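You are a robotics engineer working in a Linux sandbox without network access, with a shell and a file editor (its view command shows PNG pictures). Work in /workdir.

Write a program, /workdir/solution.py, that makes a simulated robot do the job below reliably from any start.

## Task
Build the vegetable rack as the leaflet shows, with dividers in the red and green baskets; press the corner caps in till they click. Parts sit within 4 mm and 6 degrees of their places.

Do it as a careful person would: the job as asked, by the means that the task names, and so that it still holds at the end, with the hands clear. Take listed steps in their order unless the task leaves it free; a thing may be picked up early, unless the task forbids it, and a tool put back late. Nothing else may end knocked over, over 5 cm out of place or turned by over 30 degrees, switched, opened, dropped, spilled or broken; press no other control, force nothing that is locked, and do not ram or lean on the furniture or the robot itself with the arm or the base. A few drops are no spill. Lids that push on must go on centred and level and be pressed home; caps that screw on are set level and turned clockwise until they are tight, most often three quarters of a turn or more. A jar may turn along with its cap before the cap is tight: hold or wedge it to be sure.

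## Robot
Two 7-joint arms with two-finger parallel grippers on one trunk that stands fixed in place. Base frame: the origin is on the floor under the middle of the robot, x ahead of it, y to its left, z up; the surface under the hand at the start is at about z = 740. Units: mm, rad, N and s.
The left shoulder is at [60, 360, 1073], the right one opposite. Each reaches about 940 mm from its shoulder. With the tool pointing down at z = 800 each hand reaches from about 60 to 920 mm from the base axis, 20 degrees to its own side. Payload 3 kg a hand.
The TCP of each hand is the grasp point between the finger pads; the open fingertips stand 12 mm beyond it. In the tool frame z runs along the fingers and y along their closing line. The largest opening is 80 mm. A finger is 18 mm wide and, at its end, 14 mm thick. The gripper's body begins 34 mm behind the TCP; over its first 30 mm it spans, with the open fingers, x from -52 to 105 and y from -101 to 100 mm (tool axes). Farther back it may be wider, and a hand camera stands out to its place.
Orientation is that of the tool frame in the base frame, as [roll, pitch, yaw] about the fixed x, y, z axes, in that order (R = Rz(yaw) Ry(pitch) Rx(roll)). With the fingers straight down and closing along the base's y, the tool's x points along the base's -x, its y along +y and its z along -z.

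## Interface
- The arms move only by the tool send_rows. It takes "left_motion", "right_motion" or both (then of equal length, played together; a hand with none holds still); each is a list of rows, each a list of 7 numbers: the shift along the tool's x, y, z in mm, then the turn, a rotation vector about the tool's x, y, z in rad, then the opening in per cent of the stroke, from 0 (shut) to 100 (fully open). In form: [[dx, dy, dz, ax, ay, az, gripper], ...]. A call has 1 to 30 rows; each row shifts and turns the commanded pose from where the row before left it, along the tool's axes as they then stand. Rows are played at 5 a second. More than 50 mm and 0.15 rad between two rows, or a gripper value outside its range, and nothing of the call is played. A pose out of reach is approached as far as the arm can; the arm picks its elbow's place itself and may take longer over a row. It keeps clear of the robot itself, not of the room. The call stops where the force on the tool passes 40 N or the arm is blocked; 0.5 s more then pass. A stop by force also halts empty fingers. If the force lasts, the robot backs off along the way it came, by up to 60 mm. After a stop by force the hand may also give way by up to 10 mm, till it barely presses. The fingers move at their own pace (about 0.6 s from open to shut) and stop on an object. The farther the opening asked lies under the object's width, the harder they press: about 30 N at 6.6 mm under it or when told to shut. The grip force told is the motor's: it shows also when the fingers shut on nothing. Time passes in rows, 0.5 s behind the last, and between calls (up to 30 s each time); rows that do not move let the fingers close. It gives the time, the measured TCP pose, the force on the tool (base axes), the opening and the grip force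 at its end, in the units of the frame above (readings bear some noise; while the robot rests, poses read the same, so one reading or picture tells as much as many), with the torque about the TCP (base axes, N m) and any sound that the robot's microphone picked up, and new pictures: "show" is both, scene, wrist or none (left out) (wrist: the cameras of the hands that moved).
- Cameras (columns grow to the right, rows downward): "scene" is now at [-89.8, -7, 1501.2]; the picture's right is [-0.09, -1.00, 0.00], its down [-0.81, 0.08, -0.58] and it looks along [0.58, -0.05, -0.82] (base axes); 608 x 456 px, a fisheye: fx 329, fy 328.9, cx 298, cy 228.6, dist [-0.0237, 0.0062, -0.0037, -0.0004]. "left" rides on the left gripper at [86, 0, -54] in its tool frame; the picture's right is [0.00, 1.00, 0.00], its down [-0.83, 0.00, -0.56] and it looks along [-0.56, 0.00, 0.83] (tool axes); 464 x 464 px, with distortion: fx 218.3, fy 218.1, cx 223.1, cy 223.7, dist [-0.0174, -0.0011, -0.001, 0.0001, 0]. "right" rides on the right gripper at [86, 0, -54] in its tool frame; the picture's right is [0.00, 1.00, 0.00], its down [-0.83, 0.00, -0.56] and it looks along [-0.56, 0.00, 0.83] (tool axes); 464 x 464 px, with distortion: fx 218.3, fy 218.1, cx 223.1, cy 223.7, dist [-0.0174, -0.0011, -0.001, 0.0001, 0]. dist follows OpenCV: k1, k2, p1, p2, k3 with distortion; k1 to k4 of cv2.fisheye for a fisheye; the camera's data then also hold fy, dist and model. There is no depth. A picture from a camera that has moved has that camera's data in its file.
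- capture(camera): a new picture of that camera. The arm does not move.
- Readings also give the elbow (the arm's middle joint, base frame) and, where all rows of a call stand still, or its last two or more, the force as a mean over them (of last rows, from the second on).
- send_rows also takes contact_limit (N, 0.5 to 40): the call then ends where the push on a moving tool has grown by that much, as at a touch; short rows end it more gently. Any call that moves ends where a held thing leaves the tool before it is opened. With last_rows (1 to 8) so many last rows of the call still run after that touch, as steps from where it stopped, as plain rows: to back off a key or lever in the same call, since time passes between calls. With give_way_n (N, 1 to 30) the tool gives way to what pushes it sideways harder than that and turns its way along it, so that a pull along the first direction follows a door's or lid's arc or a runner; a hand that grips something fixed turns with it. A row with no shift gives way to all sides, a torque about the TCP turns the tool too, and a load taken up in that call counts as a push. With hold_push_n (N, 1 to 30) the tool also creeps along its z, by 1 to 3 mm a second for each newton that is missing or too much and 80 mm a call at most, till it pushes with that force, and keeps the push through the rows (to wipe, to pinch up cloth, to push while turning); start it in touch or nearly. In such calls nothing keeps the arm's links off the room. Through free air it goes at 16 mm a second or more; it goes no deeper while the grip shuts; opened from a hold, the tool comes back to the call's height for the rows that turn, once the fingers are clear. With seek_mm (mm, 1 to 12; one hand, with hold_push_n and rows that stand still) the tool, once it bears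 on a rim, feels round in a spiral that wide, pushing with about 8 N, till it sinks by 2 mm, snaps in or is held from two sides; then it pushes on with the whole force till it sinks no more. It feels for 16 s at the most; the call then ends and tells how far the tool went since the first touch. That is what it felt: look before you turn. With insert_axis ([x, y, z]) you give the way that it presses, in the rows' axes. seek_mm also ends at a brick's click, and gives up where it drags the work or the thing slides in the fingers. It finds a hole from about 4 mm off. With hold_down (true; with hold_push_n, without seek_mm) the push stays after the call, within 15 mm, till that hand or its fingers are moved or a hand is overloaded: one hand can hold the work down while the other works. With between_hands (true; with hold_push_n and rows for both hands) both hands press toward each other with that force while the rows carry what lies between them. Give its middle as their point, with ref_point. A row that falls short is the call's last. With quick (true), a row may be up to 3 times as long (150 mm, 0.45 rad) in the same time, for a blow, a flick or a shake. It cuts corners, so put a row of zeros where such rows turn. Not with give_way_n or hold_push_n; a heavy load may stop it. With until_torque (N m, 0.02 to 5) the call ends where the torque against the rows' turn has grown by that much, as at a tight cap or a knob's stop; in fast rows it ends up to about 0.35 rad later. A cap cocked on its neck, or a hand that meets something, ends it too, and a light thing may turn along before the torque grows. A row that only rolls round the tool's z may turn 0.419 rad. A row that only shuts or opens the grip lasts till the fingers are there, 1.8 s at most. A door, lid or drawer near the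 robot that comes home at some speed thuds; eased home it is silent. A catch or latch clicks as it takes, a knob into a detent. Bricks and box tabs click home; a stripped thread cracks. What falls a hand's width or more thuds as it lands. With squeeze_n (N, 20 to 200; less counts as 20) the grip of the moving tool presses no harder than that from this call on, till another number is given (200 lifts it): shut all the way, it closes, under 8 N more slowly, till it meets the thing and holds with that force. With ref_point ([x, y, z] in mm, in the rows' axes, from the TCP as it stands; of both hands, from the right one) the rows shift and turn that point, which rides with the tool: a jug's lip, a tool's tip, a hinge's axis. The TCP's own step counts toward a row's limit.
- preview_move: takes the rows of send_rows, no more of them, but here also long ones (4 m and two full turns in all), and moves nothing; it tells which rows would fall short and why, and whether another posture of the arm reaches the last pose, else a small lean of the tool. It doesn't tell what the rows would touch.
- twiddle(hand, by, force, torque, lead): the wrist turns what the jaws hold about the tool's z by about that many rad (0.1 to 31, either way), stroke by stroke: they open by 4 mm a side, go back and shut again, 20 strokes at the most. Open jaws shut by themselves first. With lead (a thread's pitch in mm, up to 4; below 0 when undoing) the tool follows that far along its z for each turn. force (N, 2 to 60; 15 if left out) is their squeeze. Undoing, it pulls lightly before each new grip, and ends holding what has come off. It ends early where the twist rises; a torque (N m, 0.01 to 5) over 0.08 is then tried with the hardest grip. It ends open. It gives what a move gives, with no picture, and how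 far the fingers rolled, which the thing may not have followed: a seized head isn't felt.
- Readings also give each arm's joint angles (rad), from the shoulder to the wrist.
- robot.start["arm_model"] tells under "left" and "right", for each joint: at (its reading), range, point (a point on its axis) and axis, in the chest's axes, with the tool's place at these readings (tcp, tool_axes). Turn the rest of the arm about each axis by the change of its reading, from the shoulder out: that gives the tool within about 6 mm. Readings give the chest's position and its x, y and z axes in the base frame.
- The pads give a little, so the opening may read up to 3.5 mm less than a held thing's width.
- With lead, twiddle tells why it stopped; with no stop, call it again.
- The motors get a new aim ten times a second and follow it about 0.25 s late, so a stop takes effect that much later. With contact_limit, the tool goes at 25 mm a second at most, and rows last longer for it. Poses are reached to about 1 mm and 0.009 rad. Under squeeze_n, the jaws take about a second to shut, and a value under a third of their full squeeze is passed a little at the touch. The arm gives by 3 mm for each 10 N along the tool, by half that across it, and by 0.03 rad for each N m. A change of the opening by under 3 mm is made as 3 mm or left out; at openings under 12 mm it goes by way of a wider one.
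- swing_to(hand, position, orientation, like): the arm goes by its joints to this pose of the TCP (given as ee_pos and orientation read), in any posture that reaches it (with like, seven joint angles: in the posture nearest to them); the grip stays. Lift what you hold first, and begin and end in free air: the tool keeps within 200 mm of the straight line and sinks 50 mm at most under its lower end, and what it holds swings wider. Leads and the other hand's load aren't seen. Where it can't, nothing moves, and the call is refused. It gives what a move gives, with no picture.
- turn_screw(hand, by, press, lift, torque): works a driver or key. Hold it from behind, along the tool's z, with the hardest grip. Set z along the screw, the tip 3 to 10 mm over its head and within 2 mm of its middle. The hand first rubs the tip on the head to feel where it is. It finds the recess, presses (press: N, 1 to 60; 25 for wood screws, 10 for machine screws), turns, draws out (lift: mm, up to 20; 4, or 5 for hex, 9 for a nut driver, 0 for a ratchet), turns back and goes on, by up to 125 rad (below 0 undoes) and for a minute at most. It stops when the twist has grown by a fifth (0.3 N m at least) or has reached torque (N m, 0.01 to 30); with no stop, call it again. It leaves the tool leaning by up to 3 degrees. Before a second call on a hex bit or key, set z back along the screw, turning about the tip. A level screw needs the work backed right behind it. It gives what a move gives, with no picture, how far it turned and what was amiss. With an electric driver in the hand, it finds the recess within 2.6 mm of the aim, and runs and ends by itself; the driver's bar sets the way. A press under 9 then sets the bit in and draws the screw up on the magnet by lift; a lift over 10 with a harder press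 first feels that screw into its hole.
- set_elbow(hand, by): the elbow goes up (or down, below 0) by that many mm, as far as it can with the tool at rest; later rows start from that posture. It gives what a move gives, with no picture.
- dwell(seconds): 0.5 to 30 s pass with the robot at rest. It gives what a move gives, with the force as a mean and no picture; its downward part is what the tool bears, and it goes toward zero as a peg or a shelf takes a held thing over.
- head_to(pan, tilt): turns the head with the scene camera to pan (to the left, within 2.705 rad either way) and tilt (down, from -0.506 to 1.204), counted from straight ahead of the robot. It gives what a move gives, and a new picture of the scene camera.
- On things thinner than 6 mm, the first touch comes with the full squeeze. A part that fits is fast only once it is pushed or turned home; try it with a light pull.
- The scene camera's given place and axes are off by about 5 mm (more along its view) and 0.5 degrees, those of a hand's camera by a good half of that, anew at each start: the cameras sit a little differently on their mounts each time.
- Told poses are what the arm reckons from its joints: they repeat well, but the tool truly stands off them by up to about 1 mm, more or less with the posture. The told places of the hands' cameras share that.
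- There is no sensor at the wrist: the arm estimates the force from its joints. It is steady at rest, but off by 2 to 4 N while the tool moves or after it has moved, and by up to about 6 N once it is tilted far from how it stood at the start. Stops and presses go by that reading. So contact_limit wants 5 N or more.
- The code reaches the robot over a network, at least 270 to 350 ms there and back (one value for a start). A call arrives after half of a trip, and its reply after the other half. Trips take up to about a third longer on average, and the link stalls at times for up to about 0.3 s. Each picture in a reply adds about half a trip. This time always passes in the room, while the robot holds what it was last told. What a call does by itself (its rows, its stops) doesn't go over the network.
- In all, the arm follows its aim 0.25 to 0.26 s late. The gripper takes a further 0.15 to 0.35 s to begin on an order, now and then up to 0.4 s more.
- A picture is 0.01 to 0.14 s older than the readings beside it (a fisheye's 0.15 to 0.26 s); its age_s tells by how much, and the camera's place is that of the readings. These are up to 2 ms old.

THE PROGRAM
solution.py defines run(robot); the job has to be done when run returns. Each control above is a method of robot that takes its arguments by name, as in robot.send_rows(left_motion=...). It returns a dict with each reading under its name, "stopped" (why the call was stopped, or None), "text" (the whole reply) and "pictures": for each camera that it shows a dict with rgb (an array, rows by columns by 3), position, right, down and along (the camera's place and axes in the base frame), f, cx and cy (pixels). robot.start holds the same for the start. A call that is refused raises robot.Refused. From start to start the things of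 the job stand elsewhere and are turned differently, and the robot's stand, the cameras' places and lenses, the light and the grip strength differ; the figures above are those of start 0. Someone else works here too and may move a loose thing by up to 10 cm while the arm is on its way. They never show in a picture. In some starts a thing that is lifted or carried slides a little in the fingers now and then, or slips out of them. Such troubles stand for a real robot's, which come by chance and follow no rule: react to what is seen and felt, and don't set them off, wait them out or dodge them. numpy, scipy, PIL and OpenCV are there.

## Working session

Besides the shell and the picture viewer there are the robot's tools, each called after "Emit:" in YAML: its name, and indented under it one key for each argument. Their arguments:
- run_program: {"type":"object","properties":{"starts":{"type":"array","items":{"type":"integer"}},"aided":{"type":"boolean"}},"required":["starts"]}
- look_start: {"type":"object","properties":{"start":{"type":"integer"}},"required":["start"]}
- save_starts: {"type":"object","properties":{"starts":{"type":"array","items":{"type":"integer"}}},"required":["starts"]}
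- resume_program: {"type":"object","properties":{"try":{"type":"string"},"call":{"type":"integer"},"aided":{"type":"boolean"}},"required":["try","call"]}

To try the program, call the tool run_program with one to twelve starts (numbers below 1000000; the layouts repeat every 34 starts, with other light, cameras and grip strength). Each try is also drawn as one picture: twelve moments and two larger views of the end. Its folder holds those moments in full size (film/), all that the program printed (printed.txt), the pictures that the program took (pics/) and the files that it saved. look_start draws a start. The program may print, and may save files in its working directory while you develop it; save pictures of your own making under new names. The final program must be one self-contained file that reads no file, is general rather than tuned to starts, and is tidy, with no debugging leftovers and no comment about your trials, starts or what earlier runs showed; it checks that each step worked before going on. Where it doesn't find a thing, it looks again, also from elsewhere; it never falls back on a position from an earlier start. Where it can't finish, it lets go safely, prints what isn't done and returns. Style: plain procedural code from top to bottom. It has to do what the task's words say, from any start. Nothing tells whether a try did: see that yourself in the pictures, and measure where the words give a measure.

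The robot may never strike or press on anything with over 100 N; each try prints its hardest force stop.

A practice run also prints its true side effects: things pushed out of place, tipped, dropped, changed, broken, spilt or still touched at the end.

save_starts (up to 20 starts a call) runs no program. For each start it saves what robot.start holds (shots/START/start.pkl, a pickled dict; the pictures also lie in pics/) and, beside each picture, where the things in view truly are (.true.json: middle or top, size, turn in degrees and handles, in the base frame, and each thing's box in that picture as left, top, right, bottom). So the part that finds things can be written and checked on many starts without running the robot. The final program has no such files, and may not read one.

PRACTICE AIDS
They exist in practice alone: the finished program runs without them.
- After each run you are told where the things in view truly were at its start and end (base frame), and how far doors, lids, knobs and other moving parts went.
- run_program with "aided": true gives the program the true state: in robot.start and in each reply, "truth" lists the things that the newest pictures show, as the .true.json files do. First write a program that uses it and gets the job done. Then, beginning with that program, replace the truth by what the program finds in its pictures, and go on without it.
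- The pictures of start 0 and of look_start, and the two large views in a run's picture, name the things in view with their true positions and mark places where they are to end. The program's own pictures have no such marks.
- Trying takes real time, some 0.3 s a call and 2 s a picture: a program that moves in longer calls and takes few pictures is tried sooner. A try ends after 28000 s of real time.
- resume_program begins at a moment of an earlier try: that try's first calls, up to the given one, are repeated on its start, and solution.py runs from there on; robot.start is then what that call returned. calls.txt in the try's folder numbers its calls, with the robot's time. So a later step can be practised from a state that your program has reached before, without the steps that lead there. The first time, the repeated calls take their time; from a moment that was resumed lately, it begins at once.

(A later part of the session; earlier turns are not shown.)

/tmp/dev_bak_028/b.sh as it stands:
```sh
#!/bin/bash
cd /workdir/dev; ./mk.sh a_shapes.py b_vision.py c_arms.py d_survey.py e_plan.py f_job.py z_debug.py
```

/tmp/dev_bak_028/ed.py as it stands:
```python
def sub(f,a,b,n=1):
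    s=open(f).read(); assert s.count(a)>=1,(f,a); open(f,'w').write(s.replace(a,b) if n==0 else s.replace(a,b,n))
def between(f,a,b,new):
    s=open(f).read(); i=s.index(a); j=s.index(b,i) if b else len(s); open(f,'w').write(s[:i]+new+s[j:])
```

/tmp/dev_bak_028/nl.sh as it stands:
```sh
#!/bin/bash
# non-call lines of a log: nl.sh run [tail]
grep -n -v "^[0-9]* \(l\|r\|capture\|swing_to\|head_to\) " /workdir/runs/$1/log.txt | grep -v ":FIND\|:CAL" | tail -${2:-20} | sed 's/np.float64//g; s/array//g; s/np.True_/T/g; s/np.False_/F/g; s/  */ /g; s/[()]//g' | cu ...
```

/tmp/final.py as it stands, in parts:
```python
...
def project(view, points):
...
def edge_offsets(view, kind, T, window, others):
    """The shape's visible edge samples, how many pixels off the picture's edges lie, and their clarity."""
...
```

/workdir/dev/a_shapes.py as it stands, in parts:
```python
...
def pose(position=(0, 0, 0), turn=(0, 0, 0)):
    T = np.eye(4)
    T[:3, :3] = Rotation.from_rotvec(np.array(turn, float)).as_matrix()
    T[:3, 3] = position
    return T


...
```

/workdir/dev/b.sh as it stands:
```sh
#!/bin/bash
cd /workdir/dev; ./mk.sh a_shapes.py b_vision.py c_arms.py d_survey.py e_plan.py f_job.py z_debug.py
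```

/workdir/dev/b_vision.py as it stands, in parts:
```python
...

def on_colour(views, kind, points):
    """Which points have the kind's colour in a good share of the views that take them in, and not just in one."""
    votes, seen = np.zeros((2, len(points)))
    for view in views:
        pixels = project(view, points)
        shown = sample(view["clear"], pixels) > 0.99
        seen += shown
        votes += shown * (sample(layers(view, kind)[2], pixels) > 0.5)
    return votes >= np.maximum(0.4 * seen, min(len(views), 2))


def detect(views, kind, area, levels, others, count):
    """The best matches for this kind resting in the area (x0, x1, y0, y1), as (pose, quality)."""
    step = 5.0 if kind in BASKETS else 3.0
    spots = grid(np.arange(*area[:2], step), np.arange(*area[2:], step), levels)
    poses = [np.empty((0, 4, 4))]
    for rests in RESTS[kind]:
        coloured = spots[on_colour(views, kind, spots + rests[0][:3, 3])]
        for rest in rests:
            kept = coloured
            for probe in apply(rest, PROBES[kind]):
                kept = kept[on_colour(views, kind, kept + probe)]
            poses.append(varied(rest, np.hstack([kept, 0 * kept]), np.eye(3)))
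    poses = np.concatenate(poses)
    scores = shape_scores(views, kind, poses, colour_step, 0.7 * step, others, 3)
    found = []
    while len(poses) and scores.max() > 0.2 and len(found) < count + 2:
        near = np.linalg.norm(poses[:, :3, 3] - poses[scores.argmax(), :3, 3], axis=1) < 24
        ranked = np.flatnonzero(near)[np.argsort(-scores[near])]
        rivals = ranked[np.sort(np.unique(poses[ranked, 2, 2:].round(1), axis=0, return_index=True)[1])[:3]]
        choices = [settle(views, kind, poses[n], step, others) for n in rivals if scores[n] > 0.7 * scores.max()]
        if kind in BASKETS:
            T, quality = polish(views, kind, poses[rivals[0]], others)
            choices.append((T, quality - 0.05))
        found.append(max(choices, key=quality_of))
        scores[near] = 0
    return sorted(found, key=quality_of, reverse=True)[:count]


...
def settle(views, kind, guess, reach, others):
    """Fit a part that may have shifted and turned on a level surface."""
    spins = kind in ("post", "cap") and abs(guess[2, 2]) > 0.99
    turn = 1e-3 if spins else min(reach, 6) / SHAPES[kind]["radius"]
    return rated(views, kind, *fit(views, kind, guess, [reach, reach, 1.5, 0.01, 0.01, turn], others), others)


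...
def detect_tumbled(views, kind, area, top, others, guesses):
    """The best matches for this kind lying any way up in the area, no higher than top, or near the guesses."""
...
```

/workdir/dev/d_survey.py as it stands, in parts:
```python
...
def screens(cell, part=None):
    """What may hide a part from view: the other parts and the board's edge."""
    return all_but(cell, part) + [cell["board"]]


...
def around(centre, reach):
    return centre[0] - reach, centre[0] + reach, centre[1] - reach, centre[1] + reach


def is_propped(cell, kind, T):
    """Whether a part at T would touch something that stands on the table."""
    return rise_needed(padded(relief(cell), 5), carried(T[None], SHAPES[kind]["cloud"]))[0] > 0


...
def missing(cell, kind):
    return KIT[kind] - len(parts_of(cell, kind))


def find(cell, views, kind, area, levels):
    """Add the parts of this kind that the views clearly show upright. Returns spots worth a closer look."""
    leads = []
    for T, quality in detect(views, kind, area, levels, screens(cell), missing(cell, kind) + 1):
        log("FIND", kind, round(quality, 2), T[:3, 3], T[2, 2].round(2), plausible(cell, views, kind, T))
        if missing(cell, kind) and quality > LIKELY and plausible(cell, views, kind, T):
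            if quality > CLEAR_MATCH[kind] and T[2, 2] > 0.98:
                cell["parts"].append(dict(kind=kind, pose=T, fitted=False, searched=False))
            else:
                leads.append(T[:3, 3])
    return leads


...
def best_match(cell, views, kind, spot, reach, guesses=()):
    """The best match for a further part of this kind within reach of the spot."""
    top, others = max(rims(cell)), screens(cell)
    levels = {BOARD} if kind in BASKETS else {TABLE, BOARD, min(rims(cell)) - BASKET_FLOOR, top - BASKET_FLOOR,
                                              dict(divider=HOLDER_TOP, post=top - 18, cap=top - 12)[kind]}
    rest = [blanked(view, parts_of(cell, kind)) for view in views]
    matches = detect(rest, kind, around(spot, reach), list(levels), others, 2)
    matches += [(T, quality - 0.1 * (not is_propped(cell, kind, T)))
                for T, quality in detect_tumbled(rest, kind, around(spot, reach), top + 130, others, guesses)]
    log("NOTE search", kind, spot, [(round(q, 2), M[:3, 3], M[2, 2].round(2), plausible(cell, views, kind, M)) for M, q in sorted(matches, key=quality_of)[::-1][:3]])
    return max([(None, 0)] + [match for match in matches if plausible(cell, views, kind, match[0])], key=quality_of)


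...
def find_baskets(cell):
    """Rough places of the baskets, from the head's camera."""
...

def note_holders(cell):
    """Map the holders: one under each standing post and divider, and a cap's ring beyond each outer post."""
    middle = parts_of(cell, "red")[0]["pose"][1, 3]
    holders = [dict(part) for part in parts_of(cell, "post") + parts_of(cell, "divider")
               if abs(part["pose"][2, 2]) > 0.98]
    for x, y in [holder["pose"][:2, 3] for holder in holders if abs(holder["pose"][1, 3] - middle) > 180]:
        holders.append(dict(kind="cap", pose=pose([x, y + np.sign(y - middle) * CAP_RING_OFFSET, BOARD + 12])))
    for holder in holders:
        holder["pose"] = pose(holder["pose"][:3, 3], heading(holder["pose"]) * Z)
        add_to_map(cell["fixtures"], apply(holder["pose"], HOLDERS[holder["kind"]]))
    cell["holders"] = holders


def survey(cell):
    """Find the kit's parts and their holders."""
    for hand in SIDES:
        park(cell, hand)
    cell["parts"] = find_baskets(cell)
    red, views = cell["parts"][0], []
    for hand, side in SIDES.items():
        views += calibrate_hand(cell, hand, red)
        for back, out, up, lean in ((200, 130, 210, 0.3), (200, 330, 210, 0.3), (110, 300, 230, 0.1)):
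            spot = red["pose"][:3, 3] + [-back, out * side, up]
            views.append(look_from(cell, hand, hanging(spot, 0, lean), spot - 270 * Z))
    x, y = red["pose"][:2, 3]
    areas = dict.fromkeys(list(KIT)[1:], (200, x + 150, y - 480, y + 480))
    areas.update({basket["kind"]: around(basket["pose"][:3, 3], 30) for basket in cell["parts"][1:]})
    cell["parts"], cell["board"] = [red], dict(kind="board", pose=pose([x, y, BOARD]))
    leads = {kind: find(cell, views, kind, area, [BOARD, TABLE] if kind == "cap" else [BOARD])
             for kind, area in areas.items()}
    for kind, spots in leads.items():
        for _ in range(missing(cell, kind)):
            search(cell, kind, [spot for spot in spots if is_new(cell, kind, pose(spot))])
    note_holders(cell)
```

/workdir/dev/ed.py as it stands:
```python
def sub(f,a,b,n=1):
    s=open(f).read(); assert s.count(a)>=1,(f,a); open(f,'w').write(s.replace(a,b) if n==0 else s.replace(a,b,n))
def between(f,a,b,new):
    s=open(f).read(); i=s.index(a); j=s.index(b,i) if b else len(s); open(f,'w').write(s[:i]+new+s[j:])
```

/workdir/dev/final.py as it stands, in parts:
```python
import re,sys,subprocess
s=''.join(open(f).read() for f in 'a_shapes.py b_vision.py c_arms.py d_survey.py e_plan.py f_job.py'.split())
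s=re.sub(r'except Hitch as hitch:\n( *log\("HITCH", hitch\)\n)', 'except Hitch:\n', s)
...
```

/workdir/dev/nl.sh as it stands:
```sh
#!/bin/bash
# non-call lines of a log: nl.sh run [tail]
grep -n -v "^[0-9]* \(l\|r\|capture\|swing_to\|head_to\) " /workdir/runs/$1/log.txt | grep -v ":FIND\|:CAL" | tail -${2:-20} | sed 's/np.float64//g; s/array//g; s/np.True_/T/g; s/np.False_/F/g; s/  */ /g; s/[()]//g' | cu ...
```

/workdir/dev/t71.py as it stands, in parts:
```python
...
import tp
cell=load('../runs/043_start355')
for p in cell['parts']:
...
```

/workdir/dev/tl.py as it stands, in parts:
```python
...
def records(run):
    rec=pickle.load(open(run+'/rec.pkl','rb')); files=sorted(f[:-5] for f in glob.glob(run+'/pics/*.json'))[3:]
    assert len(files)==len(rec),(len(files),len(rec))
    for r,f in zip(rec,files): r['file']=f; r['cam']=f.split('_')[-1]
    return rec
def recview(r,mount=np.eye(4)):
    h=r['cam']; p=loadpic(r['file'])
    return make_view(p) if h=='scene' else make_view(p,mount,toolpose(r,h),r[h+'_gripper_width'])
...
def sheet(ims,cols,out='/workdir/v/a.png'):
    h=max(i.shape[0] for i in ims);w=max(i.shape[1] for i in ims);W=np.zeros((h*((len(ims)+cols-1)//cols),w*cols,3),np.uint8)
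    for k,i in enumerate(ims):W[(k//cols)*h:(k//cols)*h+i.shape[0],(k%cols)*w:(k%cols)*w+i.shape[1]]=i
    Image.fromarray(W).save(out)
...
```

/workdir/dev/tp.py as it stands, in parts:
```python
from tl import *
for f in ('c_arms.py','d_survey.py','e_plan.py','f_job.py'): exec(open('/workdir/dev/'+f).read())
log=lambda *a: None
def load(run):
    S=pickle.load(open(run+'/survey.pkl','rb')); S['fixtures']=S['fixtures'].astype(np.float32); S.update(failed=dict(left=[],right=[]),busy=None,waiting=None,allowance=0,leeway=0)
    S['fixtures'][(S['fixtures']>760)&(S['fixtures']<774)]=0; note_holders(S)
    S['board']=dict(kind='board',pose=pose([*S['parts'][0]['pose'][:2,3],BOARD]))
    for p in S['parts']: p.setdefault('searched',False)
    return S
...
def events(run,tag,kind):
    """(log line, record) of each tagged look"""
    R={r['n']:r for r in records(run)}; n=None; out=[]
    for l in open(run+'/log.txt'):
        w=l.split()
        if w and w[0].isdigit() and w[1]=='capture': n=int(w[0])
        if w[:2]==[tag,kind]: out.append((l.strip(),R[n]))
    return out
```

```bash
cd /workdir/dev; cat t69.py; cat > t76.py <<'E'
from tp import *
run='../runs/043_start355'; cell=load(run); R={r['n']:r for r in records(run)}
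L=open(run+'/log.txt').read().split('\n'); ims=[]
for line in (71,93,101):
    ns=[int(l.split()[0]) for l in L[:line] if ' capture ' in l][-3:]
    for n in ns:
        r=R[n]; v=recview(r,cell['mounts'][r['cam']]); T=pose([770,121,751.5])
        u,w=np.round(project(v,T[:3,3])).astype(int)
        im=np.pad(v['rgb'].clip(0,255).astype(np.uint8),((40,40),(40,40),(0,0)))[w:w+80,u:u+80]
        im=cv2.resize(im,None,fx=4,fy=4,interpolation=cv2.INTER_CUBIC)
        P,nn,_,o,c=edge_offsets(v,'cap',T,1.5,screens(cell,[p for p in cell['parts'] if p['searched']][0]))
        for uv,oo,cc in zip(project(v,P),o,c): cv2.circle(im,tuple(np.round((uv-[u-40,w-40]+.5)*4-.5).astype(int)),1,(0,255,255) if abs(oo)<.9 and cc>.5 else (255,0,255),-1)
        ims.append(im)
sheet(ims,3)
E
python3 t76.py
```

```text
from tp import *
import tp
g=HANDLING['cap']['grips']
for n in (5,15,21,23,27,29):
    G=g[n][0]; f=apply(G,finger_cloud(37)); tip=apply(G,[0,0,12]); print(n,G[:3,2],tip,'zmin',f[:,2].min().round(1),'x',f[:,0].min().round(1),f[:,0].max().round(1))
run='../runs/041_start355'; cell=load(run); R={r['n']:r for r in records(run)}; L=open(run+'/log.txt').read().split('\n')
cell['parts']=[p for p in cell['parts'] if not(p['kind']=='cap' and p['pose'][0,3]>700)]
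tp.log=lambda *a: print(re.sub(r'np\.\w+|array|[()]| +',' ',' '.join(map(str,a)))[:260]); tp.check=lambda *a:''
for line,spot in((63,[689.4,-29.6,752]),(71,[773,125,755]),(88,[689.4,260.4,752]),(95,[771.5,117.6,755.6])):
    ns=[int(l.split()[0]) for l in L[:line] if ' capture ' in l][-3:]
    views=[recview(R[n],cell['mounts'][R[n]['cam']]) for n in ns]
    best_match(cell,views,'cap',np.array(spot),165 if line!=95 else 50)
```

View /workdir/v/a.png

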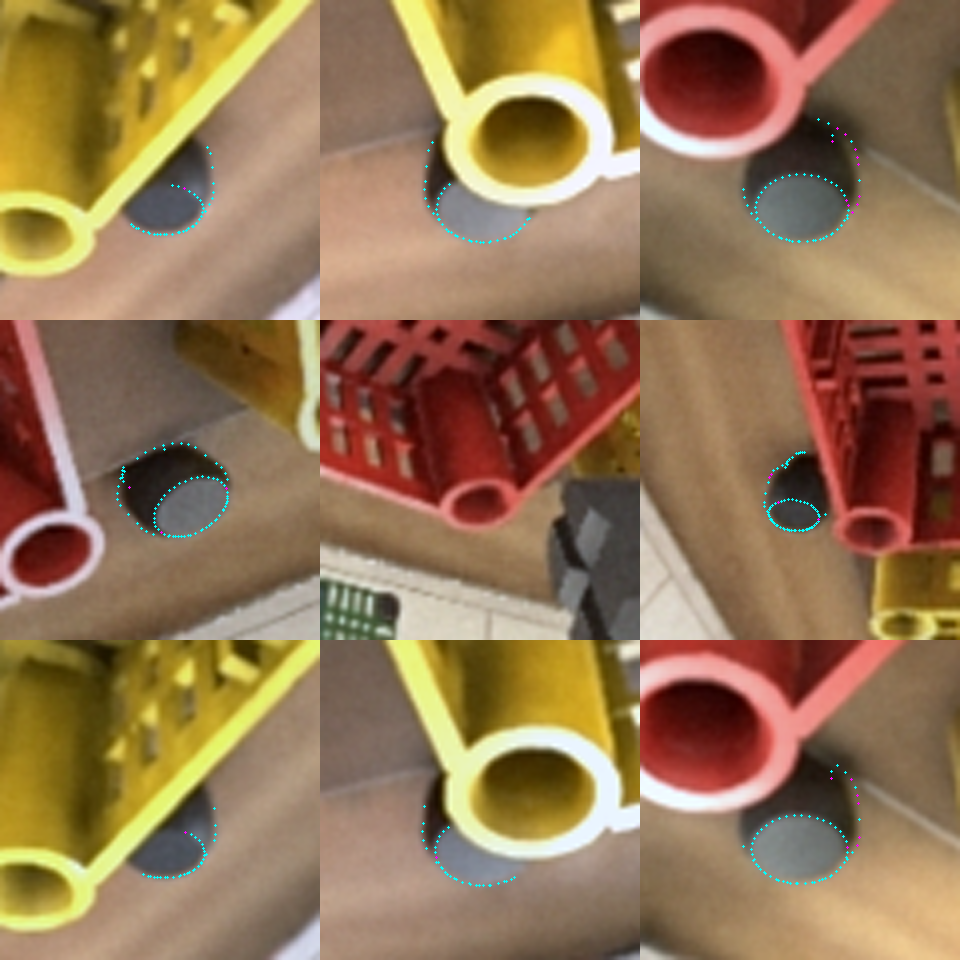

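```bash
cd /workdir/dev; python3 - <<'E'
from ed import *
sub('b_vision.py','''def on_colour(views''','''def marked_down(matches, doubt):
    """The matches, with this much taken off the quality of those that don't stand upright."""
    return [(T, quality - doubt * (T[2, 2] < 0.98)) for T, quality in matches]


def on_colour(views''')
sub('b_vision.py','def detect(views, kind, area, levels, others, count):','def detect(views, kind, area, levels, others, count, doubt=0.0):')
sub('b_vision.py','''return_index=True)[1])[:3]]
        choices = [settle(views, kind, poses[n], step, others) for n in rivals if scores[n] > 0.7 * scores.max()]
''','''return_index=True)[1])]
        choices = [settle(views, kind, poses[n], step, others) for n in rivals if scores[n] > 0.6 * scores.max()]
''')
sub('b_vision.py','found.append(max(choices, key=quality_of))','found.append(max(marked_down(choices, doubt), key=quality_of))')
sub('d_survey.py','screens(cell), missing(cell, kind) + 1):','screens(cell), missing(cell, kind) + 1, cell["doubt"]):')
sub('d_survey.py','''    matches = detect(rest, kind, around(spot, reach), list(levels), others, 2)
    matches += [(T, quality - 0.1 * (not is_propped(cell, kind, T)))
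                for T, quality in detect_tumbled(rest, kind, around(spot, reach), top + 130, others, guesses)]
''','''    matches = detect(rest, kind, around(spot, reach), list(levels), others, 2, cell["doubt"])
    tumbled = marked_down(detect_tumbled(rest, kind, around(spot, reach), top + 130, others, guesses), cell["doubt"])
    matches += [(T, quality - 0.1 * (not is_propped(cell, kind, T))) for T, quality in tumbled]
''')
sub('d_survey.py','''    """Find the kit's parts and their holders."""
''','''    """Find the kit's parts and their holders. As nothing has been handled yet, fallen parts are doubted."""
''')
sub('d_survey.py','''    cell["parts"] = find_baskets(cell)
''','''    cell["parts"], cell["doubt"] = find_baskets(cell), 0.15
''')
sub('d_survey.py','''    note_holders(cell)
''','''    note_holders(cell)
    cell["doubt"] = 0
''',1) if 0 else None
s=open('d_survey.py').read(); assert s.endswith('    note_holders(cell)\n'); open('d_survey.py','w').write(s+'    cell["doubt"] = 0\n')
sub('tp.py','allowance=0,leeway=0','allowance=0,leeway=0,doubt=0')
E
cat > t77.py <<'E'
from tp import *
import tp,sys
tp.log=lambda *a: print(re.sub(r'np\.\w+|array|[()]| +',' ',' '.join(map(str,a)))[:200]); tp.check=lambda *a:''
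for run in sys.argv[1:]:
    cell=load(run); R={r['n']:r for r in records(run)}; L=open(run+'/log.txt').read().split('\n'); cell['doubt']=.15
    cell['parts']=[p for p in cell['parts'] if not p['searched']]
    for line,l in enumerate(L):
        if l.startswith('PLAN'): break
        if l.startswith('NOTE search'):
            spot=np.array(l.split('[')[1].split(']')[0].split(),float)
            if spot[0]<600 or spot[1]<-100: continue
            ns=[int(l.split()[0]) for l in L[:line] if ' capture ' in l][-3:]
            views=[recview(R[n],cell['mounts'][R[n]['cam']]) for n in ns]
            best_match(cell,views,'cap',spot,165 if spot[2]==752 else 50)
E
python3 t77.py ../runs/043_start355 ../runs/042_start355
```

```text
NOTE search cap [779.17 125.75 752. ] [   0.69 ,   [769.43, 120.73, 751.67] ,   1.0 ,   ,    0.47 ,   [860.26, 119.69, 751.97] ,   1.0 ,   ,    0.47 ,   [770.01, 121. , 761.33] ,   -1.0 ,   ]
NOTE search cap [769.97 120.95 761.38] [   0.41 ,   [770.19, 121.15, 760.6 ] ,   -0.96 ,   ,    0.41 ,   [770.21, 121.14, 760.33] ,   -0.96 ,   ,    0.41 ,   [770.11, 121.06, 761.17] ,   -0.98 ,   ]
NOTE search cap [689.46 260.52 752. ] [   0.42 ,   [772.24, 119.29, 757.08] ,   0.12 ,   ,    0.41 ,   [771.73, 119.19, 757.59] ,   0.09 ,   ,    0.41 ,   [773.03, 118.23, 756.14] ,   0.22 ,   ]
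NOTE search cap [773.07 118.38 756.17] [   0.39 ,   [768.95, 120.47, 761.66] ,   -0.97 ,   ,    0.39 ,   [769.67, 120.83, 760.48] ,   -0.96 ,   ,    0.38 ,   [774.77, 125.03, 752.57] ,   -0.0 ,   ]
NOTE search cap [689.46 -29.48 752. ] [   0.72 ,   [769.32, 121.06, 752.2 ] ,   1.0 ,   ,    0.57 ,   [769.74, 121.41, 751.65] ,   1.0 ,   ,    0.43 ,   [768.65, 118.78, 762.49] ,   -0.9 ,   ]
NOTE search cap [769.32 121.06 752.2 ] [   0.32 ,   [776.81, 119.54, 750.95] ,   0.47 ,   ,    0.3 ,   [772.48, 125.51, 754.07] ,   0.38 ,   ,    0.29 ,   [772.24, 123.17, 755.65] ,   0.04 ,   ]
NOTE search cap [768.75 121.24 752. ] [   0.68 ,   [769.67, 121.17, 751.95] ,   1.0 ,   ,    0.54 ,   [769.72, 120.96, 762.4 ] ,   -0.99 ,   ,    0.53 ,   [770.36, 121.21, 762.01] ,   -1.0 ,   ]
NOTE search cap [770.07 121.1 762.49] [   0.53 ,   [769.98, 121.01, 751.32] ,   1.0 ,   ,    0.4 ,   [769.68, 121.11, 761.42] ,   -0.98 ,   ,    0.39 ,   [769.59, 121.08, 761.48] ,   -0.98 ,   ]
NOTE search cap [689.33 260.36 752. ] [   0.57 ,   [772.35, 118.54, 756.67] ,   0.12 ,   ,    0.55 ,   [773.07, 118.7 , 756.17] ,   0.21 ,   ,    0.54 ,   [771.92, 119.29, 756.96] ,   0.16 ,   ]
NOTE search cap [772.29 118.51 756.75] [   0.48 ,   [769.19, 121.3 , 762.15] ,   -0.99 ,   ,    0.48 ,   [769.28, 121.38, 762.13] ,   -0.98 ,   ,    0.41 ,   [770.7 , 120.42, 759.8 ] ,   -0.97 ,   ]
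NOTE search cap [689.33 -29.64 752. ] [   0.67 ,   [769.05, 120.74, 752.11] ,   1.0 ,   ,    0.45 ,   [773.14, 124.57, 756.12] ,   0.23 ,   ,    0.45 ,   [773.28, 124.65, 756.26] ,   0.15 ,   ]
NOTE search cap [769.04 120.74 752.11] [   0.36 ,   [773.19, 119.18, 751.46] ,   0.88 ,   ,    0.36 ,   [773.32, 119.21, 751.58] ,   0.87 ,   ,    0.34 ,   [773.27, 119.14, 751.67] ,   0.86 ,   ]
```

```bash
cd /workdir/dev; python3 - <<'E'
from ed import *
sub('d_survey.py','''    tumbled = marked_down(''','''    matches += [settle(rest, kind, T, 4, others) for T in guesses if T[2, 2] > 0.98]
    tumbled = marked_down(''')
sub('t77.py',"165 if spot[2]==752 else 50)","*((165,) if spot[2]==752 else (50,[pose([769.4,120.8,751.7])])))")
E
python3 t77.py ../runs/043_start355 ../runs/042_start355 | cut -c1-150
```

```text
NOTE search cap [779.17 125.75 752. ] [   0.69 ,   [769.43, 120.73, 751.67] ,   1.0 ,   ,    0.47 ,   [860.26, 119.69, 751.97] ,   1.0 ,   ,    0.47 ,
NOTE search cap [769.97 120.95 761.38] [   0.78 ,   [769.96, 120.82, 751.52] ,   1.0 ,   ,    0.63 ,   [770.05, 121. , 751.15] ,   1.0 ,   ,    0.41 ,
NOTE search cap [689.46 260.52 752. ] [   0.42 ,   [772.24, 119.29, 757.08] ,   0.12 ,   ,    0.41 ,   [771.73, 119.19, 757.59] ,   0.09 ,   ,    0.41
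NOTE search cap [773.07 118.38 756.17] [   0.73 ,   [769.81, 120.74, 751.54] ,   1.0 ,   ,    0.44 ,   [769.75, 120.74, 751.34] ,   1.0 ,   ,    0.39 
NOTE search cap [689.46 -29.48 752. ] [   0.72 ,   [769.32, 121.06, 752.2 ] ,   1.0 ,   ,    0.57 ,   [769.74, 121.41, 751.65] ,   1.0 ,   ,    0.43 ,
NOTE search cap [769.32 121.06 752.2 ] [   0.67 ,   [769.85, 120.73, 751.45] ,   1.0 ,   ,    0.42 ,   [770.1 , 120.7 , 751.07] ,   1.0 ,   ,    0.32 
NOTE search cap [768.75 121.24 752. ] [   0.68 ,   [769.67, 121.17, 751.95] ,   1.0 ,   ,    0.54 ,   [769.72, 120.96, 762.4 ] ,   -0.99 ,   ,    0.53
NOTE search cap [770.07 121.1 762.49] [   0.68 ,   [769.84, 120.83, 751.54] ,   1.0 ,   ,    0.53 ,   [769.98, 121.01, 751.32] ,   1.0 ,   ,    0.53 ,
NOTE search cap [689.33 260.36 752. ] [   0.57 ,   [772.35, 118.54, 756.67] ,   0.12 ,   ,    0.55 ,   [773.07, 118.7 , 756.17] ,   0.21 ,   ,    0.54
NOTE search cap [772.29 118.51 756.75] [   0.75 ,   [769.84, 120.97, 751.6 ] ,   1.0 ,   ,    0.61 ,   [769.62, 121.17, 751.5 ] ,   1.0 ,   ,    0.48 
NOTE search cap [689.33 -29.64 752. ] [   0.67 ,   [769.05, 120.74, 752.11] ,   1.0 ,   ,    0.45 ,   [773.14, 124.57, 756.12] ,   0.23 ,   ,    0.45 
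NOTE search cap [769.04 120.74 752.11] [   0.62 ,   [769.75, 120.78, 751.52] ,   1.0 ,   ,    0.48 ,   [770.2 , 120.99, 751.07] ,   1.0 ,   ,    0.36 
```

```bash
cd /workdir/dev; for s in 371 373 377; do echo == $s; ./nl.sh 043_start$s 900 260 | grep -A14 -m1 "HITCH" | grep -E "NOTE (found|sweep|feel|touched|missed)|PLAN|HITCH|HELD" | cut -c1-150; done; ./b.sh
```

```text
== 371
395:HITCH the cap wasn't seen where it had been
420:NOTE found cap 0.82 [ 379.65 -296.97 766.98] -1.0 | err [ -81.35 -468.97 -266.52] tilt 0/0
421:PLAN cap left inf [ 379.65 -296.97 766.98] [ 577.05 -32.66 1030. ] [ 1.12 -1.47 0.72 2.23 1.19 0.92] [-1.99 0. 11.83]
422:PLAN cap left inf [ 379.65 -296.97 766.98] [ 348.35 -180.06 763. ] [ 1.12 -1.47 0.72 1.07 0.37 -0.2 ] [-1.99 0. 11.83]
423:PLAN cap right 26.3 [ 379.65 -296.97 766.98] [ 500. 69.94 1180. ] [-0.33 -0. 0. -0.81 1.14 -1.08] [ 0. 0. -14.]
431:PLAN cap left 29.9 [ 499.85 69.9 1180.2 ] [383.81 285.63 767.5 ] [-1.02 -0.7 -0.43 1.01 -0.63 0.4 ] [-1.18 0.68 16.92]
442:HELD cap 0.8 [-0.34 0.97 0.87] [0. 0.01 0. ] | err [ -78.92 115.19 -204.88] tilt 1/0
448:PLAN cap left 3.9 [383.81 285.63 767.5 ] [ 577.05 -32.66 1030. ] [-0.56 0.08 0.13 -1.44 0.15 0.02] [ 0.15 0.26 15.21]
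== 373
333:HITCH the cap wasn't seen where it had been
358:NOTE found cap 0.83 [ 422.51 -291.73 763.85] 1.0 | err [ 169.51 -656.73 12.35] tilt 0/0
359:PLAN cap right 3.0 [ 422.51 -291.73 763.85] [ 580.69 -32.94 1030. ] [-0.6 0. 0. -0.5 -0. 0. ] [-0. -0. 14.]
366:HITCH the right arm stopped: stopped in row 14 right hand: the held thing left the tool; the commanded pose is now the measured one
392:NOTE found cap 0.78 [ 551.87 -105.67 767.01] -1.0 | err [ 298.87 -470.67 12.51] tilt 0/0
393:PLAN cap left inf [ 551.87 -105.67 767.01] [ 580.65 -32.85 1030. ] [ 0.76 -1.13 1.19 2.23 1.18 0.92] [-1.99 0. 11.83]
394:PLAN cap left inf [ 551.87 -105.67 767.01] [ 351.32 -285.61 763. ] [ 0.76 -1.13 1.19 1.13 0.38 -0.18] [-1.99 0. 11.83]
395:PLAN cap left inf [ 551.87 -105.67 767.01] [ 420. 69.39 1020. ] [ 0.76 -0. -0. -2.83 1.5 0.48] [ 0. 0. -14.]
== 377
353:HITCH the cap wasn't seen where it had been
376:NOTE found cap 0.86 [727.39 326.82 767.08] -1.0 | err [-0.61 -0.18 0.58] tilt 0/180
377:PLAN cap left inf [727.39 326.82 767.08] [ 878.01 -84.05 1030. ] [ 0.05 -0.08 1.64 2.07 1.32 0.72] [-1.99 0. 11.83]
378:PLAN cap left inf [727.39 326.82 767.08] [ 649.74 -336.2 763. ] [ 0.05 -0.08 1.64 0.86 0.32 -0.27] [-1.99 0. 11.83]
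379:PLAN cap left 24.6 [727.39 326.82 767.08] [ 500. 18.8 1020. ] [-0.47 -0. 0. -0.93 -1.26 -0.94] [ 0. 0. -14.]
387:PLAN cap right 18.4 [ 499.54 18.3 1019.48] [ 878.01 -84.05 1030. ] [-0.89 0.64 -0.52 -2.82 -0.24 -0.71] [-1.18 -0.68 16.92]
399:HELD cap 0.66 [-0.78 -0.13 0.29] [-0. 0.07 -0. ] | err [0.85 2.01 3.74] tilt 4/6
406:HELD cap 0.78 [-0.86 -0.44 0.96] [-0. 0.05 -0. ] | err [0.7 1.66 3.13] tilt 3/7
built
```

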